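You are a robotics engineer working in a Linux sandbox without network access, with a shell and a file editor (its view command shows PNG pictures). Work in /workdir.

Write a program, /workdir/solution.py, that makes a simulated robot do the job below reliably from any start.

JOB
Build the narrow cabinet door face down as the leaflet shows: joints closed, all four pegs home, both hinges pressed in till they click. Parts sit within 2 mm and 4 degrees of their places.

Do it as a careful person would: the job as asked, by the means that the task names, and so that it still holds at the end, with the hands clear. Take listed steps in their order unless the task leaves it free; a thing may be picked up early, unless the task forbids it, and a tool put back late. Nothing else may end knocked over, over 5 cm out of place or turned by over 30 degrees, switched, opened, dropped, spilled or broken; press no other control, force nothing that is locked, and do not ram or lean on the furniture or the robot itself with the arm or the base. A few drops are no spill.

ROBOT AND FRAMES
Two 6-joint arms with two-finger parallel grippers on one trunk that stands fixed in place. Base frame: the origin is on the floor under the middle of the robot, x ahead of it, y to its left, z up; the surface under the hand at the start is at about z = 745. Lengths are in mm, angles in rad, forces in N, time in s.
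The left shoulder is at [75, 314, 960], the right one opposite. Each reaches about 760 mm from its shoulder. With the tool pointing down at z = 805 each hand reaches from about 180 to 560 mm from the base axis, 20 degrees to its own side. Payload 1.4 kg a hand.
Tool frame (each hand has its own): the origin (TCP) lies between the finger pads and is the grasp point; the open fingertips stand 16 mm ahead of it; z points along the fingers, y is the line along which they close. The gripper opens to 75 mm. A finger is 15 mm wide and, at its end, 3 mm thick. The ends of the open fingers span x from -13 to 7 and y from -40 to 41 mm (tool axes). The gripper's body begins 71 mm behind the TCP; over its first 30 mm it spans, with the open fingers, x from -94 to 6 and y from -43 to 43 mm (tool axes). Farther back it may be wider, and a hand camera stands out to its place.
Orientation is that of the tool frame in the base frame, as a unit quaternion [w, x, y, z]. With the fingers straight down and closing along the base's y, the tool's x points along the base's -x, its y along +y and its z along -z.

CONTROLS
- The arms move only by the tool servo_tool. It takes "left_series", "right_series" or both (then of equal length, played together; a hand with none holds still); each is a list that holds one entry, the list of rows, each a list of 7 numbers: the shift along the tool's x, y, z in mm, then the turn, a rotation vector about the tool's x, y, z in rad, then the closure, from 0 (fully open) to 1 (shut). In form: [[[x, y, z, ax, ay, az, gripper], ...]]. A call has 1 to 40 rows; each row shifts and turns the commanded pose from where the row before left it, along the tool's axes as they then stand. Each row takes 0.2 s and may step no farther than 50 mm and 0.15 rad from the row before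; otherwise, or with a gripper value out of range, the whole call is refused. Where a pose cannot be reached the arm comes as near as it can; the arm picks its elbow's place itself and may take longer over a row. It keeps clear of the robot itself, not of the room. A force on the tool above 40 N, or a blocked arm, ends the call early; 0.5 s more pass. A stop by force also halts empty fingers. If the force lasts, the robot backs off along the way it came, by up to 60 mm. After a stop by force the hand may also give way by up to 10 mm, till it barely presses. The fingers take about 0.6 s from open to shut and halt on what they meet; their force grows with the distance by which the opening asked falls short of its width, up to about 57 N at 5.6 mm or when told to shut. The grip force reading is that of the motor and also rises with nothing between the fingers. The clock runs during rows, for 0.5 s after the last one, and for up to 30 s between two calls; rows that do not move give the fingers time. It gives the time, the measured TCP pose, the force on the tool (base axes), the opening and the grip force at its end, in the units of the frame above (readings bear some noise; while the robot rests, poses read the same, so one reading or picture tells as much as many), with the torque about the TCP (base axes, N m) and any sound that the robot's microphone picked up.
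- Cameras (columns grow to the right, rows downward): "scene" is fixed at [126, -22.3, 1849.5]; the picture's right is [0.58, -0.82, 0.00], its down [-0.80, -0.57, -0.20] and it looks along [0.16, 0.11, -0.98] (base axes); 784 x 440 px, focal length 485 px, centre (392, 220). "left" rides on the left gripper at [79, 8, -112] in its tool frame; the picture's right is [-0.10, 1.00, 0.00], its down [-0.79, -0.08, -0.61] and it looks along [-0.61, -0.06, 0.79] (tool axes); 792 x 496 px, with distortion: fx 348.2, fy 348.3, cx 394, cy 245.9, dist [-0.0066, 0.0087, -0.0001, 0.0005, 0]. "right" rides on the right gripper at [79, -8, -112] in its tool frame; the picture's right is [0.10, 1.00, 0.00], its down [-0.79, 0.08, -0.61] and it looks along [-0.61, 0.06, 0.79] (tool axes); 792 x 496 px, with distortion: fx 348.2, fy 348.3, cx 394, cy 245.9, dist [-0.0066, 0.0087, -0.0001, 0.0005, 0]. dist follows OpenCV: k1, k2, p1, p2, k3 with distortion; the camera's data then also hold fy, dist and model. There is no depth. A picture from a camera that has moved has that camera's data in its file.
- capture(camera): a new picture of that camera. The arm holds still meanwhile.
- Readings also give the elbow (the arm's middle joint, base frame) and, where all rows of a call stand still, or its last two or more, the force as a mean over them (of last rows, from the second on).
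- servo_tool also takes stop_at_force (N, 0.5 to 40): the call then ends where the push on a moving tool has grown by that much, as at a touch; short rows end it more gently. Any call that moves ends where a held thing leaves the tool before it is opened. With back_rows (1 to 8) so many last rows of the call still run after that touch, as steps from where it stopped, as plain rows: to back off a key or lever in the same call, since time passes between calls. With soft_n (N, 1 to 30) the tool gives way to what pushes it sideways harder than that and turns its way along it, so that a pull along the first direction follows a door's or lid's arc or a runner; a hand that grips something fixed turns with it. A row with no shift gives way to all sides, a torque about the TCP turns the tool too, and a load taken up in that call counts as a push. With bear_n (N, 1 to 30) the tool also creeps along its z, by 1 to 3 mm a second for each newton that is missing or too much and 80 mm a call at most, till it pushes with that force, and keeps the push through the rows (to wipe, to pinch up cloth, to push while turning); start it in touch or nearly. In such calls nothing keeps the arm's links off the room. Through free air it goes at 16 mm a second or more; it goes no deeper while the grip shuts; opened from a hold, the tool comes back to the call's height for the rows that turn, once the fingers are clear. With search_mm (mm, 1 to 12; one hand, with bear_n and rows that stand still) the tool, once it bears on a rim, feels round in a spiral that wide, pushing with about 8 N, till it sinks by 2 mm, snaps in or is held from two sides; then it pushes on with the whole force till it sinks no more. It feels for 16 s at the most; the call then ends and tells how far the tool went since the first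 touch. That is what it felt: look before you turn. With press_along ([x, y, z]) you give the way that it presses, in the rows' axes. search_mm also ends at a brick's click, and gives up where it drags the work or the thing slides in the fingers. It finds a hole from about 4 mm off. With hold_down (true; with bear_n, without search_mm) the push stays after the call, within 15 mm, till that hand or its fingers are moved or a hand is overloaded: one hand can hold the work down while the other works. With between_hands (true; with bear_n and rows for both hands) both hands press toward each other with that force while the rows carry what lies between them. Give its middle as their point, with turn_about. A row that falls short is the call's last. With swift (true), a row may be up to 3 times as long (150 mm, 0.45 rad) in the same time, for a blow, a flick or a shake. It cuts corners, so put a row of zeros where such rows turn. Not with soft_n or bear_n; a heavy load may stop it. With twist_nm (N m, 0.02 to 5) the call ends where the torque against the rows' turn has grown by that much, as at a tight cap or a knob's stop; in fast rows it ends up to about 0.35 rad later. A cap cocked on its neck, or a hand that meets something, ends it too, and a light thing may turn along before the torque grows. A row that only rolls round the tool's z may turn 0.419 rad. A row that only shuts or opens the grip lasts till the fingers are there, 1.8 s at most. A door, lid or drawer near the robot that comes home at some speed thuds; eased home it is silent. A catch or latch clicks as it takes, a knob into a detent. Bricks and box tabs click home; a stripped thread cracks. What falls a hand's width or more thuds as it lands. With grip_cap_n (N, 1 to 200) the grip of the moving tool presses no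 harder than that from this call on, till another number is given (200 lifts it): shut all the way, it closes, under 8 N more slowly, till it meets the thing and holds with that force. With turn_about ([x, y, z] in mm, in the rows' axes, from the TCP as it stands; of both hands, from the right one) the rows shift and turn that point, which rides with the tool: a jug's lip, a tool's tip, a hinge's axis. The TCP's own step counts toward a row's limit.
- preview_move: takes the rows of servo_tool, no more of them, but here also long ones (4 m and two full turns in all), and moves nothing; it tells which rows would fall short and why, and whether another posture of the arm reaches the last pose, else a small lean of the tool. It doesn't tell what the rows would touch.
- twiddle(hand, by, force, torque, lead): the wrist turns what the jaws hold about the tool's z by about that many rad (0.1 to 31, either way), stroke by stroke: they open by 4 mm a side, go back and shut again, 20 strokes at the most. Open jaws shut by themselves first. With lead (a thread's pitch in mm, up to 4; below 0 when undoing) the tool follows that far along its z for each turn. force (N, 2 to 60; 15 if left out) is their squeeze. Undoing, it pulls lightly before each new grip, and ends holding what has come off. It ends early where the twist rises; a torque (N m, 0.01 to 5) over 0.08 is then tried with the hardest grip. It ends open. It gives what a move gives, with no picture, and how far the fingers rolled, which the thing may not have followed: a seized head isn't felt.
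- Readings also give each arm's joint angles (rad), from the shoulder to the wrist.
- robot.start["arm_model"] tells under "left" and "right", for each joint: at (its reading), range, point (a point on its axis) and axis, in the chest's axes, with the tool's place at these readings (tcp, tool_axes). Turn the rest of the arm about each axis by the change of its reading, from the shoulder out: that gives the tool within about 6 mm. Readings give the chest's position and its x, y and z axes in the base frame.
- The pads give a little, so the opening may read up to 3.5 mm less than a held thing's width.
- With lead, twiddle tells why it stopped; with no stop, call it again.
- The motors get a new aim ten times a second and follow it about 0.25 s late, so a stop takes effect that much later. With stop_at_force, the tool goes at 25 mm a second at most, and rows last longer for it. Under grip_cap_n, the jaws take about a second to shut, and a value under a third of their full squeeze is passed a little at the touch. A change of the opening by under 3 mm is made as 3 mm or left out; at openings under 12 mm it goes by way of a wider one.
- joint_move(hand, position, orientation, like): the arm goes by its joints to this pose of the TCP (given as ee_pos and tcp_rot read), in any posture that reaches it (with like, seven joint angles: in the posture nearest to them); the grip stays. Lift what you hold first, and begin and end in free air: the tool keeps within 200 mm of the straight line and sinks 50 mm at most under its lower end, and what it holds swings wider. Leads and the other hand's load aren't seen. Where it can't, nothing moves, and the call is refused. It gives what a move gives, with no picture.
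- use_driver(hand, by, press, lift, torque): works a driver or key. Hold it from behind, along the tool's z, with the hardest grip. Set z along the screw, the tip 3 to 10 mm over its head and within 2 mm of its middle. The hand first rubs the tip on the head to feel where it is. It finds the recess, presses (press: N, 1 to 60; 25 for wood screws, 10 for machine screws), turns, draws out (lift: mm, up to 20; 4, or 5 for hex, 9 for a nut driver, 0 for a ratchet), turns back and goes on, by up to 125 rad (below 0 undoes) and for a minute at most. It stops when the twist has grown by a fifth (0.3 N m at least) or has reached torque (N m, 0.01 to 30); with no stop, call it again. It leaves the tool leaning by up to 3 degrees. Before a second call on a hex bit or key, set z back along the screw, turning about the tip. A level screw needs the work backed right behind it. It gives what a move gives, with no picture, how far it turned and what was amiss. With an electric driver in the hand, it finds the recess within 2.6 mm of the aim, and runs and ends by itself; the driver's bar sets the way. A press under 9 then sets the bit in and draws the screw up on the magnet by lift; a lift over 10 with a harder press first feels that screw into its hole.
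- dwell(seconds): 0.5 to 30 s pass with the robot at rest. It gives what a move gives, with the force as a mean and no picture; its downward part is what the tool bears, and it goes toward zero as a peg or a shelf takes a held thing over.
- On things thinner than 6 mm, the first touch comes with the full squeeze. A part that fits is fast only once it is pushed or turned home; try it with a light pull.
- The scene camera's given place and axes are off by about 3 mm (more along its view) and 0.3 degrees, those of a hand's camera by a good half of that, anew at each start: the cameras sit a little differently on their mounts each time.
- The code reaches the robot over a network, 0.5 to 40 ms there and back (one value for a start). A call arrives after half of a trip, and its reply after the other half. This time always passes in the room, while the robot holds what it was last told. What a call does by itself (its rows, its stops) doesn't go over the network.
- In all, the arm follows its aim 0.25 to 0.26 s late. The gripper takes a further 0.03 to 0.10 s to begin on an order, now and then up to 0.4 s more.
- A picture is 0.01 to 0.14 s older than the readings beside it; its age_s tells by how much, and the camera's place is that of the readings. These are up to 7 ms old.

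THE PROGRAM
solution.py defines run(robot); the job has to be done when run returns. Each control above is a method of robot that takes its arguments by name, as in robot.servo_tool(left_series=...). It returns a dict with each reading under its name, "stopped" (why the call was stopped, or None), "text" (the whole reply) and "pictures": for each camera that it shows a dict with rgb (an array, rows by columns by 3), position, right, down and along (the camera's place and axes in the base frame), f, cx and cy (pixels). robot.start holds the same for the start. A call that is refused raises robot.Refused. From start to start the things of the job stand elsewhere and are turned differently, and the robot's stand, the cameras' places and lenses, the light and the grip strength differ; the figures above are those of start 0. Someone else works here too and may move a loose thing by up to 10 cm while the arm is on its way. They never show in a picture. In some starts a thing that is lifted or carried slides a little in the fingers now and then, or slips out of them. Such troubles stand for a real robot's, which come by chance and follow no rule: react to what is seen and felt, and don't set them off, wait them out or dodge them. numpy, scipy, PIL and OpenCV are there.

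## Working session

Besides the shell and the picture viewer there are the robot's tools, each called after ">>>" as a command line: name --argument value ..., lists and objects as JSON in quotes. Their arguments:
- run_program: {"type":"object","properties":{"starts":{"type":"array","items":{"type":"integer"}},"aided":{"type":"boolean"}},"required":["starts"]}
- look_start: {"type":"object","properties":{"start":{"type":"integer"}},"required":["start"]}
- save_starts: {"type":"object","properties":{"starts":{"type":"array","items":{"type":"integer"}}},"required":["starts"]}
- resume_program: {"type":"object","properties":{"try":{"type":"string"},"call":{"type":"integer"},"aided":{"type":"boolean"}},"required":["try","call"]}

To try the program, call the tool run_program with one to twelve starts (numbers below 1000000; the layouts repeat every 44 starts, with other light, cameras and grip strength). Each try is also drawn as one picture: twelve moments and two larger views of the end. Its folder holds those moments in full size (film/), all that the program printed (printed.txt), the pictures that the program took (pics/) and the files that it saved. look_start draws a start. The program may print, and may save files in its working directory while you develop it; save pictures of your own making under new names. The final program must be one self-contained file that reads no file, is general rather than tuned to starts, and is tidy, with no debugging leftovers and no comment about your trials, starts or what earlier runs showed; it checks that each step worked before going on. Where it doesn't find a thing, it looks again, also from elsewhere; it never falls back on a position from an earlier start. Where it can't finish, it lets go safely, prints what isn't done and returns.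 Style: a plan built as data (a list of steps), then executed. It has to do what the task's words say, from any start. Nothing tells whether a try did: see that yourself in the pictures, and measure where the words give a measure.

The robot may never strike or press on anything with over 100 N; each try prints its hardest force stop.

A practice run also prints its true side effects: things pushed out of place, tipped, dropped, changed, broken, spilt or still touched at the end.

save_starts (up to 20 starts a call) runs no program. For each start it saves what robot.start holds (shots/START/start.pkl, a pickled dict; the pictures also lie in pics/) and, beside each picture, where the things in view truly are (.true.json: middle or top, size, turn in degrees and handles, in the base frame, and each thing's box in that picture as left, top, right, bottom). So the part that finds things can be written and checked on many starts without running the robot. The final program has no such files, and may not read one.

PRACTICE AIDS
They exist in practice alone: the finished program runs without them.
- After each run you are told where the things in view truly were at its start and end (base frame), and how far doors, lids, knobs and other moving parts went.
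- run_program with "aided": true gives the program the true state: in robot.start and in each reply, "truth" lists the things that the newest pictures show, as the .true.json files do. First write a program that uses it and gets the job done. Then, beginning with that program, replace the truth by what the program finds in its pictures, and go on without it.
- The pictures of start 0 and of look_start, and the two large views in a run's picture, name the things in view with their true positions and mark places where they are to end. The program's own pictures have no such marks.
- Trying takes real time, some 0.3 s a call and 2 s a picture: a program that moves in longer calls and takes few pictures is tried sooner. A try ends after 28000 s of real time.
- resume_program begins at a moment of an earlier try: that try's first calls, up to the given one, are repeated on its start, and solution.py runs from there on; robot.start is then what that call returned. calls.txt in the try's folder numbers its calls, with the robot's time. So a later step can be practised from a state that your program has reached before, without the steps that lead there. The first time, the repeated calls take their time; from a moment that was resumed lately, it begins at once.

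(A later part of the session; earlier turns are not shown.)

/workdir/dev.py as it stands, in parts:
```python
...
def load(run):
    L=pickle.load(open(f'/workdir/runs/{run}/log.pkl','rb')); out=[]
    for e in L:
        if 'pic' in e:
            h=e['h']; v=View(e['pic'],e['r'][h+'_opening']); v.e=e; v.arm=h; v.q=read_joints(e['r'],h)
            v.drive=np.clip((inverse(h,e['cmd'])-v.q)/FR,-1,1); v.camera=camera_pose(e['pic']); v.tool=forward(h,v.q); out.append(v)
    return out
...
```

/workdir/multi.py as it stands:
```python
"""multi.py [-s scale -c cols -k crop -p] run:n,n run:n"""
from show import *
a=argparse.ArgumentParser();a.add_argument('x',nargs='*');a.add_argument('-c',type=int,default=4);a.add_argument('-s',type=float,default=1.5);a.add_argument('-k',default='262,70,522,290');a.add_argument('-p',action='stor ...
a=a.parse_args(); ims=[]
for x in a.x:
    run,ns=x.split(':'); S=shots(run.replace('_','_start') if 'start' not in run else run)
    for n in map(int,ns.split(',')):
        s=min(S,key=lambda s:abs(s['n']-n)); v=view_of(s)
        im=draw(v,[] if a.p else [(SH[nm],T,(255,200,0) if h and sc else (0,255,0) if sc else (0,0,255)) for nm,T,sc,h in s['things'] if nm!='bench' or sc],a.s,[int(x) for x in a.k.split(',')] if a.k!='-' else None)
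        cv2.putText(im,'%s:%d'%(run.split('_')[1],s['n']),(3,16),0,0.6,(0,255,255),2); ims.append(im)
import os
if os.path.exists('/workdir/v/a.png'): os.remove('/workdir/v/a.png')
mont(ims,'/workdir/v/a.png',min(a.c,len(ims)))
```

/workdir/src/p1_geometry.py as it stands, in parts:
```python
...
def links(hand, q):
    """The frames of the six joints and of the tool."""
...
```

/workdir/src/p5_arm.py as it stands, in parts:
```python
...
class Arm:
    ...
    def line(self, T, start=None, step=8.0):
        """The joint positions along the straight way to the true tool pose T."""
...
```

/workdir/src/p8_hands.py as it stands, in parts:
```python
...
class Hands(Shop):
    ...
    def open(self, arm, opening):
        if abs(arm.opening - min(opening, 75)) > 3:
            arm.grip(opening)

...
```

View /workdir/runs/030_start22/film.png

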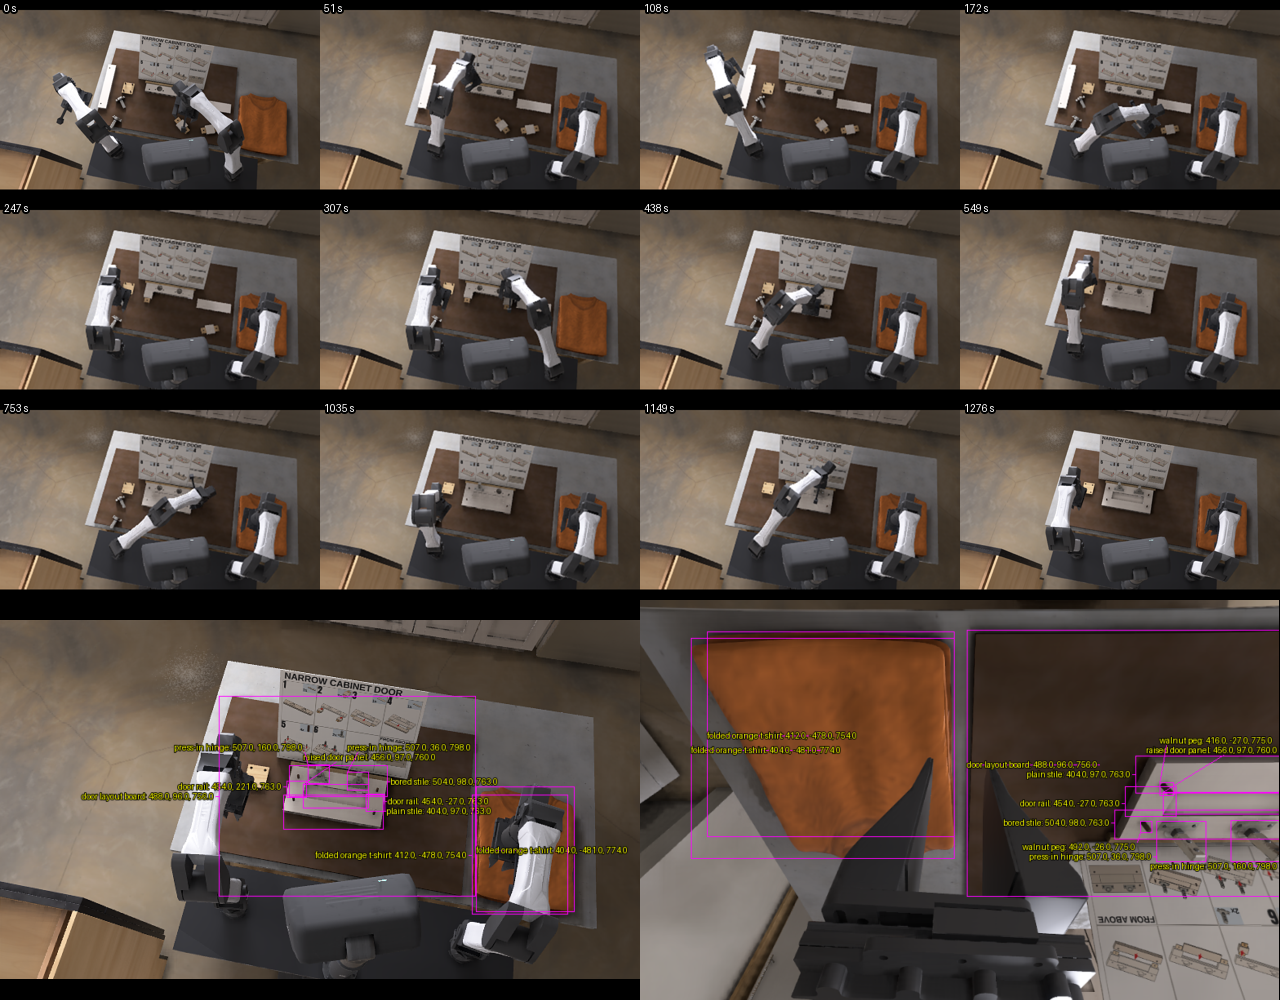

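```bash
cd /workdir; cat > t_fric.py <<'EOF'
import sys,pickle,glob
sys.path.insert(0,'src')
from p9_job import *
np.set_printoptions(precision=1,suppress=True,linewidth=200)
def data(pat):
    D={}
    for run in sorted(glob.glob(pat)):
        for e in pickle.load(open(run+'/log.pkl','rb')).get('trace',[]):
            D.setdefault((run,e['hand']),[]).append(e)
    return D
def loads(h,q):
    L=links(h,q); out=[np.hypot(*(F[:2,3]-L[0][:2,3])) for F in L]
    return out
if __name__=='__main__':
    D=data('runs/030_*')
    for key,E in D.items():
        E=[e for e in E if e['free'] and e['in_step'] and abs(e['force'][2])<2.5]
        print(key,len(E))
        if len(E)<25: continue
        for j in range(6):
            R=[e for e in E if e['way'][j]!=0 and abs(e['q'][j]-e['before'][j])>0.002]
            lead=np.array([e['aim'][j]-e['strain'][j]-e['q'][j] for e in R])*1000; w=np.array([e['way'][j] for e in R])
            pred=np.array([e['bias'][j]+e['friction'][j]*e['way'][j] for e in R])*1000
            mv=np.array([abs(e['q'][j]-e['before'][j]) for e in R])
            small=mv<0.03
            print('   j%d n%3d up %5.1f±%.1f down %5.1f±%.1f | miss*way small %5.1f±%.1f big %5.1f±%.1f'%(j,len(R),lead[w>0].mean(),lead[w>0].std(),lead[w<0].mean(),lead[w<0].std(),((lead-pred)*w)[small].mean(),((lead-pred)*w)[small].std(),((lead-pred)*w)[~small].mean(),((lead-pred)*w)[~small].std()))
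EOF
python3 t_fric.py | head -64
```

```text
('runs/030_start0', 'left') 25
   j0 n 22 up   3.0±3.0 down  -6.6±3.8 | miss*way small   0.9±3.1 big  -1.2±4.9
   j1 n 23 up  21.3±3.7 down -20.7±7.9 | miss*way small   8.1±5.3 big  -2.0±7.8
   j2 n 23 up  12.6±5.2 down -18.8±6.0 | miss*way small   3.6±3.8 big  -0.4±8.0
   j3 n 22 up  13.8±4.3 down -12.8±3.6 | miss*way small  -1.2±0.0 big   0.3±5.3
   j4 n 23 up  11.3±4.3 down -10.7±2.4 | miss*way small  -1.9±4.0 big   1.4±4.8
   j5 n 21 up  11.9±1.8 down -15.4±3.1 | miss*way small  -1.0±3.7 big   0.3±3.4
('runs/030_start0', 'right') 35
   j0 n 21 up   8.1±2.3 down  -7.5±2.3 | miss*way small   0.8±2.3 big  -0.8±3.5
   j1 n 27 up  19.4±5.0 down -22.4±8.4 | miss*way small   1.2±3.3 big  -1.1±8.5
   j2 n 24 up  15.0±6.3 down -17.8±4.5 | miss*way small  -0.7±4.4 big   0.4±8.0
   j3 n 32 up  13.8±3.6 down -16.6±3.9 | miss*way small  -1.7±4.6 big   0.1±4.0
   j4 n 28 up  11.0±1.8 down -14.5±3.1 | miss*way small  -0.5±2.7 big   0.4±2.6
   j5 n 22 up  16.2±3.3 down -13.9±3.1 | miss*way small  -0.4±1.0 big   0.0±3.8
('runs/030_start17', 'left') 51
   j0 n 27 up   5.2±2.7 down  -5.0±2.9 | miss*way small   0.7±1.9 big  -1.5±4.2
   j1 n 35 up  25.9±5.9 down -28.1±11.1 | miss*way small   5.2±7.0 big  -3.2±11.1
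   j2 n 39 up  10.2±6.6 down -15.5±9.4 | miss*way small   0.6±7.3 big  -0.9±9.7
   j3 n 46 up  17.0±6.9 down -17.3±4.6 | miss*way small   0.1±5.8 big   0.1±6.5
   j4 n 37 up  16.3±2.8 down -15.3±3.6 | miss*way small  -0.4±3.1 big   0.5±4.1
   j5 n 34 up  13.7±2.2 down -12.8±2.6 | miss*way small  -0.2±2.1 big  -0.6±3.2
('runs/030_start17', 'right') 28
   j0 n 20 up   4.4±3.8 down  -5.3±2.5 | miss*way small   0.6±0.2 big  -0.6±3.8
   j1 n 27 up  22.8±6.6 down -23.4±8.2 | miss*way small  -0.8±4.9 big  -1.4±9.4
   j2 n 25 up   9.6±6.3 down -23.2±4.9 | miss*way small   2.8±5.3 big  -0.8±7.6
   j3 n 27 up  13.1±2.0 down  -7.9±4.7 | miss*way small   3.6±5.4 big  -0.5±4.9
   j4 n 23 up  15.6±2.0 down -14.7±2.8 | miss*way small  -2.2±3.0 big   0.7±2.5
   j5 n 23 up  14.8±3.1 down -14.0±2.9 | miss*way small   1.4±2.7 big  -0.4±3.9
('runs/030_start22', 'left') 216
   j0 n 61 up   4.3±2.4 down  -7.3±2.6 | miss*way small   1.1±2.3 big  -1.2±2.8
   j1 n140 up  19.9±4.0 down -30.5±12.6 | miss*way small   0.7±3.9 big  -1.8±7.7
   j2 n 82 up  11.9±6.0 down -18.6±6.3 | miss*way small   2.9±4.8 big  -2.0±6.1
   j3 n143 up  15.3±4.9 down -13.8±4.8 | miss*way small  -1.3±4.2 big  -0.2±5.5
   j4 n151 up  15.8±3.8 down -15.1±3.2 | miss*way small  -0.3±3.4 big   0.5±5.2
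   j5 n128 up  12.7±3.5 down -16.2±3.7 | miss*way small  -0.1±2.6 big  -0.3±3.2
('runs/030_start22', 'right') 39
   j0 n 29 up   4.5±2.3 down  -7.6±1.8 | miss*way small   0.8±1.0 big  -0.9±2.8
   j1 n 34 up  24.4±5.1 down -19.7±9.3 | miss*way small   3.4±3.4 big  -1.4±8.4
   j2 n 33 up   9.5±4.7 down -20.4±1.8 | miss*way small  -0.1±5.3 big   0.1±4.4
   j3 n 36 up  11.9±3.4 down  -9.8±4.1 | miss*way small  -0.2±2.2 big  -0.3±4.1
   j4 n 34 up  15.0±3.3 down -18.6±6.6 | miss*way small   0.1±2.2 big   1.4±6.9
   j5 n 31 up  10.4±2.0 down -12.0±2.3 | miss*way small  -1.2±2.3 big  -0.1±3.2
('runs/030_start30', 'left') 45
   j0 n 28 up   3.8±2.7 down  -6.8±2.4 | miss*way small   0.8±2.1 big  -1.6±3.4
   j1 n 36 up  17.9±4.3 down -19.1±10.3 | miss*way small   2.1±6.9 big  -1.7±9.7
   j2 n 34 up  10.6±4.5 down -15.7±6.8 | miss*way small   0.5±4.3 big  -0.3±6.4
   j3 n 36 up  12.2±3.9 down -14.3±4.4 | miss*way small   0.1±2.9 big  -0.2±5.8
   j4 n 32 up  11.1±2.5 down -12.6±3.8 | miss*way small  -0.9±3.8 big   1.5±4.3
   j5 n 30 up  11.5±3.3 down -13.7±2.8 | miss*way small   0.3±2.4 big  -0.5±4.0
('runs/030_start30', 'right') 23
('runs/030_start38', 'left') 12
('runs/030_start38', 'right') 49
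   j0 n 31 up   7.3±2.9 down  -6.8±2.4 | miss*way small   0.7±1.2 big  -0.6±3.1
   j1 n 40 up  21.3±6.0 down -24.3±8.2 | miss*way small   3.6±5.6 big  -1.5±8.7
   j2 n 37 up  13.0±7.6 down -17.1±7.6 | miss*way small  -3.8±4.5 big   1.0±9.1
   j3 n 47 up  11.6±5.5 down -13.0±5.9 | miss*way small  -0.2±5.6 big  -0.2±5.3
   j4 n 34 up  17.2±3.3 down -14.5±3.2 | miss*way small  -0.7±2.7 big   0.5±4.8
   j5 n 31 up  12.2±3.2 down -12.5±2.4 | miss*way small   0.5±2.7 big  -0.7±3.6
('runs/030_start9', 'left') 39
   j0 n 27 up   5.8±2.8 down  -7.3±2.9 | miss*way small   0.3±1.7 big  -0.3±3.4
   j1 n 35 up  20.1±3.3 down -21.2±8.3 | miss*way small   0.9±2.8 big  -0.9±7.4
   j2 n 30 up  15.0±3.3 down -16.0±2.5 | miss*way small   1.2±4.3 big  -0.1±2.8
   j3 n 36 up   7.5±3.8 down -14.9±5.6 | miss*way small  -0.6±3.9 big  -0.4±4.3
   j4 n 35 up  15.4±4.5 down -13.2±2.3 | miss*way small   0.3±4.0 big  -0.2±3.7
```

```bash
cd /workdir; cat > t_fric2.py <<'EOF'
from t_fric import *
D=data('runs/030_*')
def feats(h,e):
    o=loads(h,e['q']); return np.array([0,(o[2]*0.35+o[4]*0.45+o[6]*0.2)/300,((o[4]-o[2])*.7+(o[6]-o[2])*.3)/250,((o[6]+o[4])/2-o[3])/100,0,0])
for j in range(6):
    X=[];Y=[];G=[];Q=[];M=[]
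    for g,(key,E) in enumerate(D.items()):
        for e in E:
            if not(e['free'] and e['in_step'] and abs(e['force'][2])<2.5) or e['way'][j]==0: continue
            mv=e['q'][j]-e['before'][j]
            if abs(mv)<0.002: continue
            w=e['way'][j]; l=feats(key[1],e)[j]
            X.append([1,w,l,w*l,w*(abs(mv)<0.01),w*(0.01<=abs(mv)<0.04),w*(abs(mv)>.2),w*(mv*w<0)]); Y.append(1000*(e['aim'][j]-e['strain'][j]-e['q'][j])); G.append(g); Q.append(e['q'][j]); M.append(mv)
    X,Y,G,Q=map(np.array,(X,Y,G,Q)); I=np.eye(len(D))[G]
    A=np.c_[X,I*.3,I*X[:,1:2]*.3]; c=np.linalg.solve(A.T@A+0.3*np.eye(A.shape[1]),A.T@Y); r=Y-A@c
    print('j',j,len(Y),c[:8],'res %.1f'%r.std(),'arm b %.1f f %.1f'%(c[8:8+len(D)].std()*.3,c[8+len(D):].std()*.3),'up %.1f down %.1f'%(r[X[:,1]>0].std(),r[X[:,1]<0].std()))
    bins=[0,.002,.005,.01,.02,.04,.08,.16,.4]; out=[]
    for same in (1,-1):
        dq=abs(Q[:,None]-Q); ok=(G[:,None]==G)&(X[:,1][:,None]*X[:,1]==same)&~np.eye(len(Q),dtype=bool); rr=r[:,None]*r
        print('     corr',same,np.array([rr[ok&(dq>=a)&(dq<b)].mean()/r.var()*10 for a,b in zip(bins,bins[1:])]))
EOF
python3 t_fric2.py 2>&1 | grep -v Warn
```

```text
j 0 319 [-1.   6.2  0.   0.   1.1  1.  -0.7 -1.4] res 2.5 arm b 0.6 f 1.0 up 2.4 down 2.6
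     corr 1 [ 2.7  3.3  0.2  0.8 -0.6 -0.3 -0.6 -0.2]
     corr -1 [-4.8 -7.6  1.2  0.4  4.  -0.9  0.5  0.2]
j 1 452 [ 3.7  5.2 -7.7 20.  -0.3 -0.8 -1.8 -0.9] res 4.0 arm b 0.9 f 1.1 up 4.0 down 4.1
     corr 1 [ 2.9  2.3  1.3  1.5  1.   0.1  0.1 -0. ]
     corr -1 [ 4.7  2.3  3.2  1.5  0.4 -0.2  0.4  0.2]
j 2 379 [-0.1 11.1 -3.4  4.   2.8  0.3  0.9 -1.8] res 5.9 arm b 1.6 f 1.5 up 5.7 down 6.4
     corr 1 [ 2.6  2.5  1.1 -0.7  0.7  0.6 -0.6 -0.3]
     corr -1 [-2.5  1.8  1.7  0.3  0.4  1.4 -0.4  0.9]
j 3 481 [ 0.2 12.8 -2.5  1.5  0.9 -2.  -0.3 -1.3] res 4.5 arm b 1.4 f 2.0 up 4.5 down 4.5
     corr 1 [ 0.7  2.9  2.   1.8 -0.1  0.8 -0.4 -1.1]
     corr -1 [ 0.7  1.2 -0.1 -0.2  1.1 -0.   0.3 -0.2]
j 4 452 [ 0.2 12.6  0.   0.   2.1 -0.5  2.6 -2.9] res 3.2 arm b 0.9 f 1.6 up 3.3 down 3.2
     corr 1 [ 2.2  3.   2.9  2.4  0.6 -0.4 -0.2 -0.4]
     corr -1 [-1.9 -1.8 -1.4 -1.1 -1.4 -0.7 -0.9  0.7]
j 5 401 [-0.4 12.2  0.   0.   0.8 -0.1  1.3 -1.9] res 2.9 arm b 0.8 f 1.1 up 2.9 down 3.0
     corr 1 [ 3.7  4.   2.7  0.4  0.6 -1.2  0.1 -2.3]
     corr -1 [ 3.8  5.2  2.9  2.4  1.  -1.7  1.  -1.9]
```

```bash
cd /workdir; cat > t_fric3.py <<'EOF'
from t_fric import *
D=data('runs/030_*')
img=np.full((620,1860,3),255,np.uint8)
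for j in range(6):
    for row in (0,1):
        x0,y0=310*j+20,310*row+230
        cv2.line(img,(x0,y0),(x0+280,y0),0); cv2.line(img,(x0,y0),(x0+210,y0-210),(200,200,200)); cv2.line(img,(x0,y0+70),(x0,y0-220),0)
        for k in range(1,4): cv2.line(img,(x0+70*k,y0-3),(x0+70*k,y0+3),0)
    for key,E in D.items():
        for p,e in zip(E,E[1:]):
            w=e['way'][j]
            if not(e['free'] and abs(e['force'][2])<2.5) or w==0: continue
            if abs(e['q']-e['before']).max()>0.08: continue
            want=(e['aim'][j]-e['strain'][j]-e['bias'][j]-e['friction'][j]*w-e['before'][j])*w*1000; got=(e['q'][j]-e['before'][j])*w*1000
            was=np.sign(p['aim'][j]-p['strain'][j]-p['q'][j]); row=int(was!=w)
            alone=(e['way'][:3]!=0).sum()<=(j<3)
            if want<40: cv2.circle(img,(int(310*j+20+7*want),int(310*row+230-7*got)),2,((255,0,0) if w>0 else (0,0,255)),-1 if alone else 1)
cv2.imwrite('v/a.png',img)
EOF
rm -f v/a.png; python3 t_fric3.py
```

```text
(no output)
```

View /workdir/v/a.png

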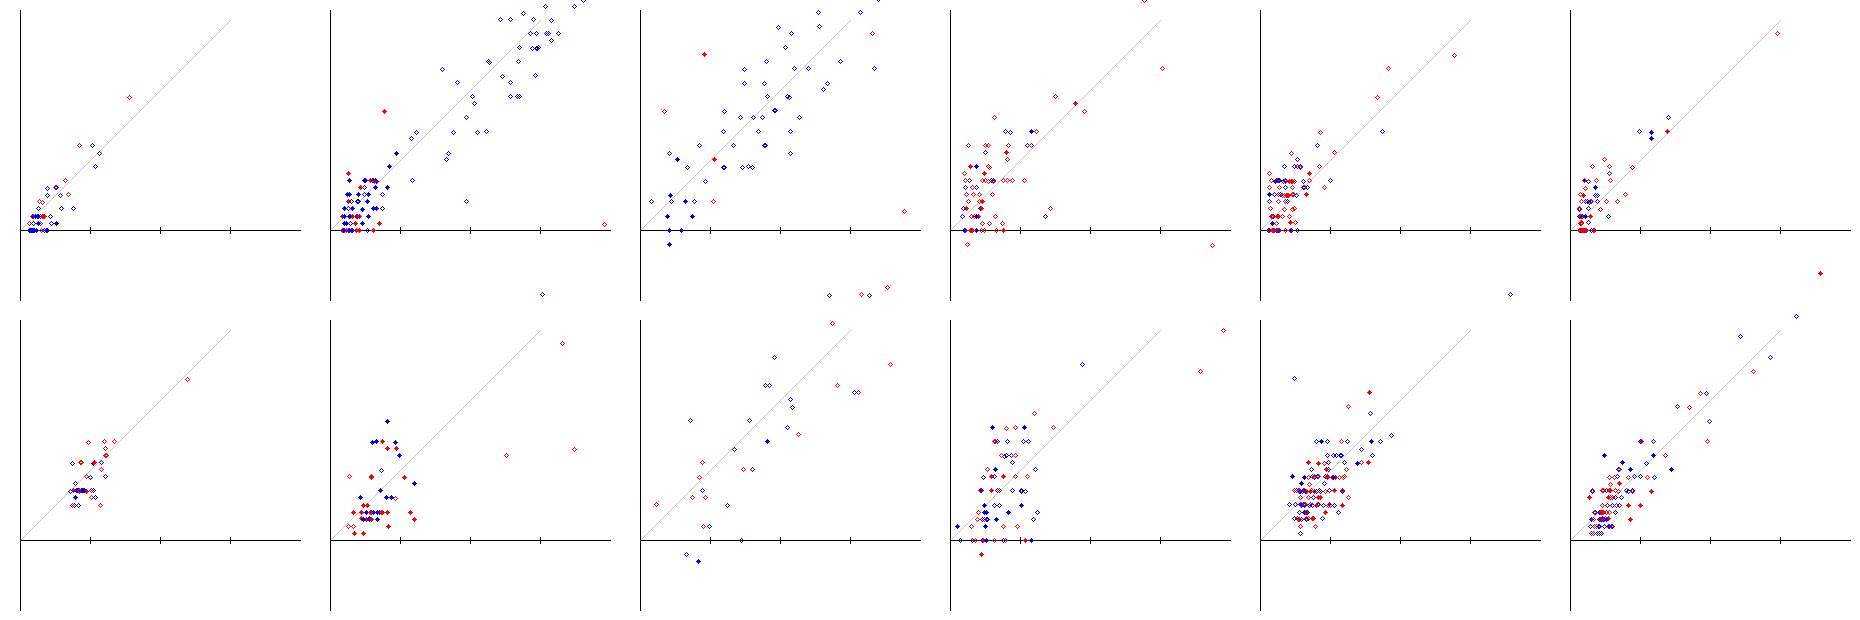

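```bash
cd /workdir; cat > t_fric4.py <<'EOF'
from t_fric import *
from scipy.optimize import minimize
D=data('runs/030_*')
def load(h,q):
    out=loads(h,q); return np.r_[0,(out[4]-350)/300,(out[4]-out[2]-200)/300,(out[6]-out[3])/300,0,0]
S=[]
for key,E in D.items():
    R=[]
    for e in E:
        R.append((e['free'] and e['in_step'] and abs(e['force'][2])<3.5,e['way'],e['q']-e['before'],1000*(e['aim']-e['strain']-e['q']),load(key[1],e['q'])))
    S.append(R)
C=[]
for j in range(6):
    X=np.array([[1,w[j],l[j],w[j]*l[j],y[j]] for R in S for ok,w,mv,y,l in R if ok and w[j] and abs(mv[j])>.002]); c=np.linalg.lstsq(X[:,:4],X[:,4],rcond=None)[0]; C.append(c); print(j,c,(X[:,4]-X[:,:4]@c).std())
C=np.array(C)
def run(j,sb,sf,r,rate,floor,pb,pf):
    err=[]
    for R in S:
        x=np.zeros(2); P0=np.diag([sb**2,sf**2]); P=P0+np.diag([pb**2,pf**2]); 
        x=np.zeros(4); P=np.diag([sb**2,sf**2,pb**2,pf**2]); P0=np.diag([sb**2,sf**2,0,0])
        for ok,w,mv,y,l in R:
            k=np.exp(-rate*np.linalg.norm(mv)-floor); F=np.array([k,k,1,1]); x=x*F; P=P*F*F[:,None]+(1-k*k)*P0
            if not ok or not w[j]: continue
            H=np.array([1,w[j],1,w[j]]); m=y[j]-C[j]@(1,w[j],l[j],w[j]*l[j])-H@x
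            if abs(mv[j])<=.002 and m*w[j]<=0: continue
            err.append((m,np.linalg.norm(mv)<0.08)); m=np.clip(m,-15,15)
            K=P@H/(H@P@H+r*r); x=x+K*m; P=P-np.outer(K,H@P)
    err=np.array(err); return np.sqrt((err[err[:,1]>0,0]**2).mean()),np.sqrt((err[err[:,1]==0,0]**2).mean())
for j in range(6):
    print(j,'none',np.array(run(j,0,0,3,1,.05,0,0)),'const',np.array(run(j,0,0,3,1,.05,1,1.5)),end=' ')
    best=sorted((sum(np.array(run(j,sb,sf,3,rate,fl,1,1.5))*(2,1)),sb,sf,rate,fl) for sb in(.7,1.5,3) for sf in (.7,1.5,3) for rate in(2,10) for fl in(.03,.2))[:2]
    print([(b[1:],np.round(run(j,b[1],b[2],3,b[3],b[4],1,1.5),2).tolist()) for b in best],np.round(run(j,1.5,1.5,3,10,.05,1,1.5),2).tolist())
    old=np.array([(1000*(e['aim']-e['strain']-e['q']-e['bias']-e['friction']*e['way'])[j],np.linalg.norm(e['q']-e['before'])<.08) for E in D.values() for e in E if e['free'] and e['in_step'] and e['way'][j] and abs(e['force'][2])<3.5])
    print('     as run',old[old[:,1]>0,0].std().round(2),old[old[:,1]==0,0].std().round(2))
EOF
python3 t_fric4.py
```

```text
0 [-0.9  6.1  0.   0. ] 2.882414536998295
1 [-3.1 21.6 -7.9 20.3] 4.39259210103208
2 [-2.5 14.4 -5.3  6.6] 6.30040194671117
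3 [ 0.3 13.2 -3.   6. ] 5.268617270688877
4 [ 0.1 14.8  0.   0. ] 3.9215793551945737
5 [-0.7 13.5  0.   0. ] 3.363402608376745
0 none [2.5 3.2] const [2.1 3.1] [((3, 0.7, 2, 0.2), [1.7, 3.03]), ((3, 1.5, 2, 0.2), [1.7, 3.02])] [1.89, 3.07]
     as run 2.07 3.36
1 none [4.2 4.5] const [3.9 4.7] [((3, 3, 10, 0.03), [3.31, 4.55]), ((3, 1.5, 10, 0.03), [3.33, 4.56])] [3.52, 4.61]
     as run 4.29 9.03
2 none [6.1 6.3] const [5.9 6.5] [((3, 0.7, 2, 0.2), [5.58, 6.27]), ((3, 1.5, 2, 0.2), [5.59, 6.27])] [5.72, 6.41]
     as run 5.83 7.18
3 none [5.3 5.3] const [5.  4.9] [((1.5, 1.5, 2, 0.03), [4.63, 4.88]), ((3, 3, 2, 0.2), [4.62, 4.92])] [4.68, 4.9]
     as run 4.81 5.46
4 none [3.7 4.2] const [3.4 4. ] [((3, 3, 2, 0.03), [2.77, 3.9]), ((3, 1.5, 2, 0.03), [2.83, 3.88])] [3.08, 3.97]
     as run 2.93 4.58
5 none [3.4 3.4] const [3.2 3.2] [((3, 1.5, 2, 0.03), [2.58, 3.14]), ((3, 0.7, 2, 0.03), [2.57, 3.14])] [2.97, 3.18]
     as run 2.5 3.31
```

```bash
cd /workdir; python3 show.py 030_start22 -l 335 360; python3 show.py 030_start22 -l 480 510; rm -f v/a.png; python3 multi.py 030_22:338,340,342,353,450,483,485,506 -s 2.4 -c 4 -k 314,110,474,290
```

```text
338 l hin:0.54 ben:0.67
340 l hin:0.52 hin:0.50 *peg:- ben:0.65
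342 l bor:0.85 pla:0.96 *peg:0.70
349 l bor:0.89 *peg:-
353 l bor:0.93 *peg:-
480 l bor:0.87 pla:0.75 peg:0.49 ben:0.83
483 l bor:0.86 pla:0.74 ben:0.61
485 l bor:0.82 pla:0.76 *peg:0.73 ben:0.84
487 l bor:0.84 pla:0.96 *peg:0.69
490 l bor:0.71 pla:0.77 *peg:0.54
498 l bor:0.92 pla:0.96 *peg:0.56
506 l bor:0.89 pla:0.97 *peg:0.55
```

View /workdir/v/a.png

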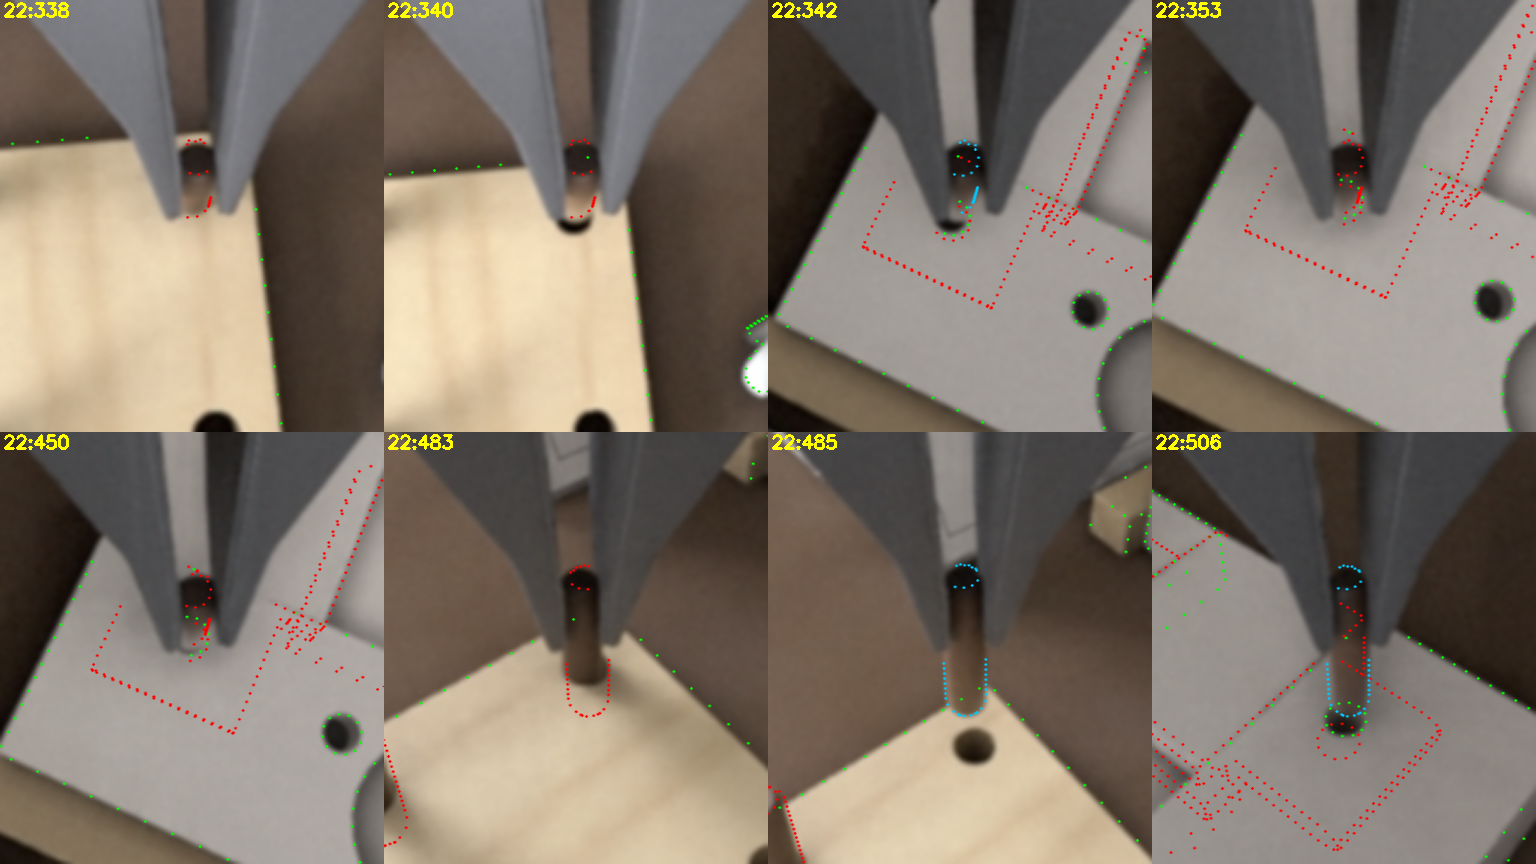

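```bash
cd /workdir; grep -n -B14 -A3 'was blocked' runs/030_start17/notes.txt | cut -c1-170; for s in 0 9 30 38; do grep -h -A1 -B1 '\] push' runs/030_start$s/notes.txt | grep -v -e shove -e TRUTH| cut -c1-150; grep -h '\] door pan' runs/030_start$s/notes.txt | cut -c1-150; done
```

```text
38-[90] shove 3.05 0.00 [-1.5  3.1  0.1  1.7 -4.  -2.1] [0. 0. 0.] [-2.89  0.5   0.48]
39-[91] shove 2.74 0.00 [-1.6  2.7 -0.4  1.6  2.9 -2.6] [-0.23  0.    0.01] [-3.03  0.76  0.81]
40-[92] shove 4.28 0.00 [-0.9  4.3 -0.2  1.4  3.6  1.1] [-0.47  0.   -0.04] [-3.09  0.67  1.03]
41-[93] shove 3.95 1.00 [-0.7  4.  -0.8  0.9  5.8  4.4] [-0.24  0.   -0.02] [-2.81  1.6   0.79]
42-[94] shove -1.29 0.60 [-1.  -1.3 -0.3 -5.3  3.7 -4.8] [-0.12  0.   -0.01] [-1.65  1.09  1.23]
43-[94] shove 31.03 0.00 [31.  -2.3 -0.3 -5.3  3.7 -4.8] [0. 0. 0.] [-1.65  1.09  1.23]
44-[95] shove 32.11 0.00 [32.1  1.2  1.6  1.5 -3.4  1.6] [-0.   -0.32 -0.05] [ 2.73 -1.04 -0.93]
45-[96] shove 30.63 0.00 [30.6 -0.  -0.2  2.7 -0.1  0.5] [-0.   -0.11  0.19] [-2.57  1.57  1.02]
46-[97] shove 30.26 1.00 [30.3  0.7  1.1 -2.2 -1.4  1.6] [-0.   -0.05  0.09] [ 2.56 -0.89 -0.37]
47-[98] shove 28.00 1.00 [28.   0.4 -0.6  0.8 -0.6  0.7] [0.   0.08 0.26] [-1.46  1.27  1.53]
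48-[99] shove 28.99 2.35 [29.   1.4  1.2  2.3 -5.8  6.5] [0.   0.04 0.13] [ 4.78 -1.14 -0.44]
49-[100] shove 28.02 2.35 [28.   0.6 -0.3  4.9 -4.   3. ] [0.   0.27 0.3 ] [-0.36  1.74  1.26]
50-[101] shove 28.11 4.17 [28.1  0.3  0.2  2.9 -9.1  2.5] [0.   0.13 0.15] [ 6.15 -0.81 -0.95]
51-[102] shove 29.51 6.63 [ 29.5   0.4   1.4   2.2 -15.5   2.2] [0.   0.07 0.08] [ 7.28 -0.28 -0.56]
52:[103] SETBACK the left arm was stopped: stopped in row 8 (left hand): the arm was blocked; the commanded pose is now the measured one
53-[109] STEP left rail 2 12.76
54-[109] fetch rail left 0.97 True [-70.42 120.91   0.05] 0.00 grip [-4.69  0.   20.15] [ 0.34  0.   -0.94]
55-[118] took rail left True 51.00 [-1.48  0.14 -1.16  0.14  0.09 -0.03]
[202] push left 70 [ 0.57  0.   -0.82] [-14.39   0.    20.8 ]
[202] door pan [-72.   -0.3   0. ] -0.1; rai [-50.3 123.3   0. ] 0.2; rai [ -49.7 -124.3    0. ] -179.9; stile [ 6.5 -0.7  0. ]
[237] door pan [-51.2   0.5  -0. ] -0.7; rai [-50.2 123.7   0. ] 0.4; rai [ -50.2 -123.5    0. ] 179.8; stile [ 6.2 -1.2  0. ]
[196] push left 70 [ 0.5   0.   -0.87] [-13.71   0.    20.99]
[196] door pan [-73.5   0.4   0.1] 0.0; rai [-50.3 124.3   0. ] 0.0; rai [ -50.7 -123.7    0.1] 179.9; stile [ 6.5 -1.5  0. ]
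[224] door pan [-51.6  -1.5   0. ] 0.1; rai [-50.  123.9   0. ] 0.2; rai [ -50.4 -124.1    0.1] 179.9; stile [ 6.1 -1.8  0. ]
[204] push left 70 [ 0.57  0.   -0.82] [-14.39   0.    20.8 ]
[204] door pan [-70.3  -0.9   0.1] -179.7; rai [ -50.1 -123.9    0. ] 179.9; rai [-50.2 124.3   0.2] 0.2; stile [ 6.7 -0.8  0. ]
[231] door pan [-51.8  -1.    0. ] -179.9; rai [ -50.1 -124.2   -0. ] 179.8; rai [-50.2 123.8   0.2] 0.4; stile [ 5.9 -1.6  0. ]
[183] push right 70 [ 0.57  0.   -0.82] [-14.39   0.    20.8 ]
[183] door pan [-73.2  -0.9   0. ] -0.3; rai [-50.2 123.1  -0. ] 0.3; rai [ -50.1 -124.6    0. ] -180.0; stile [ 5.9 -0.5  0. ]
[224] door pan [-51.4  -1.    0. ] 0.1; rai [-50.2 124.3  -0. ] 0.3; rai [ -50.3 -123.5   -0. ] 179.7; stile [ 6.2 -0.2  0. ]
```

```bash
cd /workdir; ls; wc -l src/*.py; cat cfg.py; cat stub.py; cat ed.py; nproc
```

```text
__pycache__
cfg.py
dev.py
devrun.py
ed.py
jl.py
kin.py
mk_hinge.py
mont.py
multi.py
nt.sh
off.py
old
pics
replay.py
runs
shapes.py
shots
show.py
solution.py
src
start0
stops.py
stub.py
t.py
t2.py
t_close.py
t_dims.py
t_fing.py
t_flip.py
t_force.py
t_fric.py
t_fric2.py
t_fric3.py
t_fric4.py
t_groove.py
t_hinge.py
t_margin.py
t_plan.py
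t_push.py
t_survey.py
truth.py
tt.py
v
vis.py
   161 src/p1_geometry.py
   176 src/p2_shapes.py
   183 src/p3_vision.py
   144 src/p4_chart.py
   230 src/p5_arm.py
   443 src/p6_shop.py
    54 src/p7_parts.py
   329 src/p8_hands.py
   409 src/p9_job.py
  2129 total
CKPT=None; STEPS=range(11)
import sys; sys.path.insert(0,'/workdir')
from devrun import *
import cfg
def run(robot):
    J,tap=begin(robot,cfg.CKPT)
    try:
        if cfg.CKPT: J.survey=None; del J.survey; type(J).survey=lambda s: None; J.tries.clear()
        if hasattr(cfg,'setup'): cfg.setup(J)
        left=J.execute([s for k,s in enumerate(PLAN) if k in cfg.STEPS])
        note('END',[s.name for s in left],'time',tap.time,'cpu',time.process_time())
    except Exception: note(traceback.format_exc())
    finally: end()
def sub(f,a,b,n=1):
    f='/workdir/'+f if not f.startswith('/') else f
    s=open(f).read(); assert a in s,(f,a[:60]); open(f,'w').write(s.replace(a,b,n))
def between(f,a,b,new):
    f='/workdir/'+f if not f.startswith('/') else f
    s=open(f).read(); i=s.index(a); j=s.index(b,i+1) if b else len(s); open(f,'w').write(s[:i]+new+s[j:])
2
```

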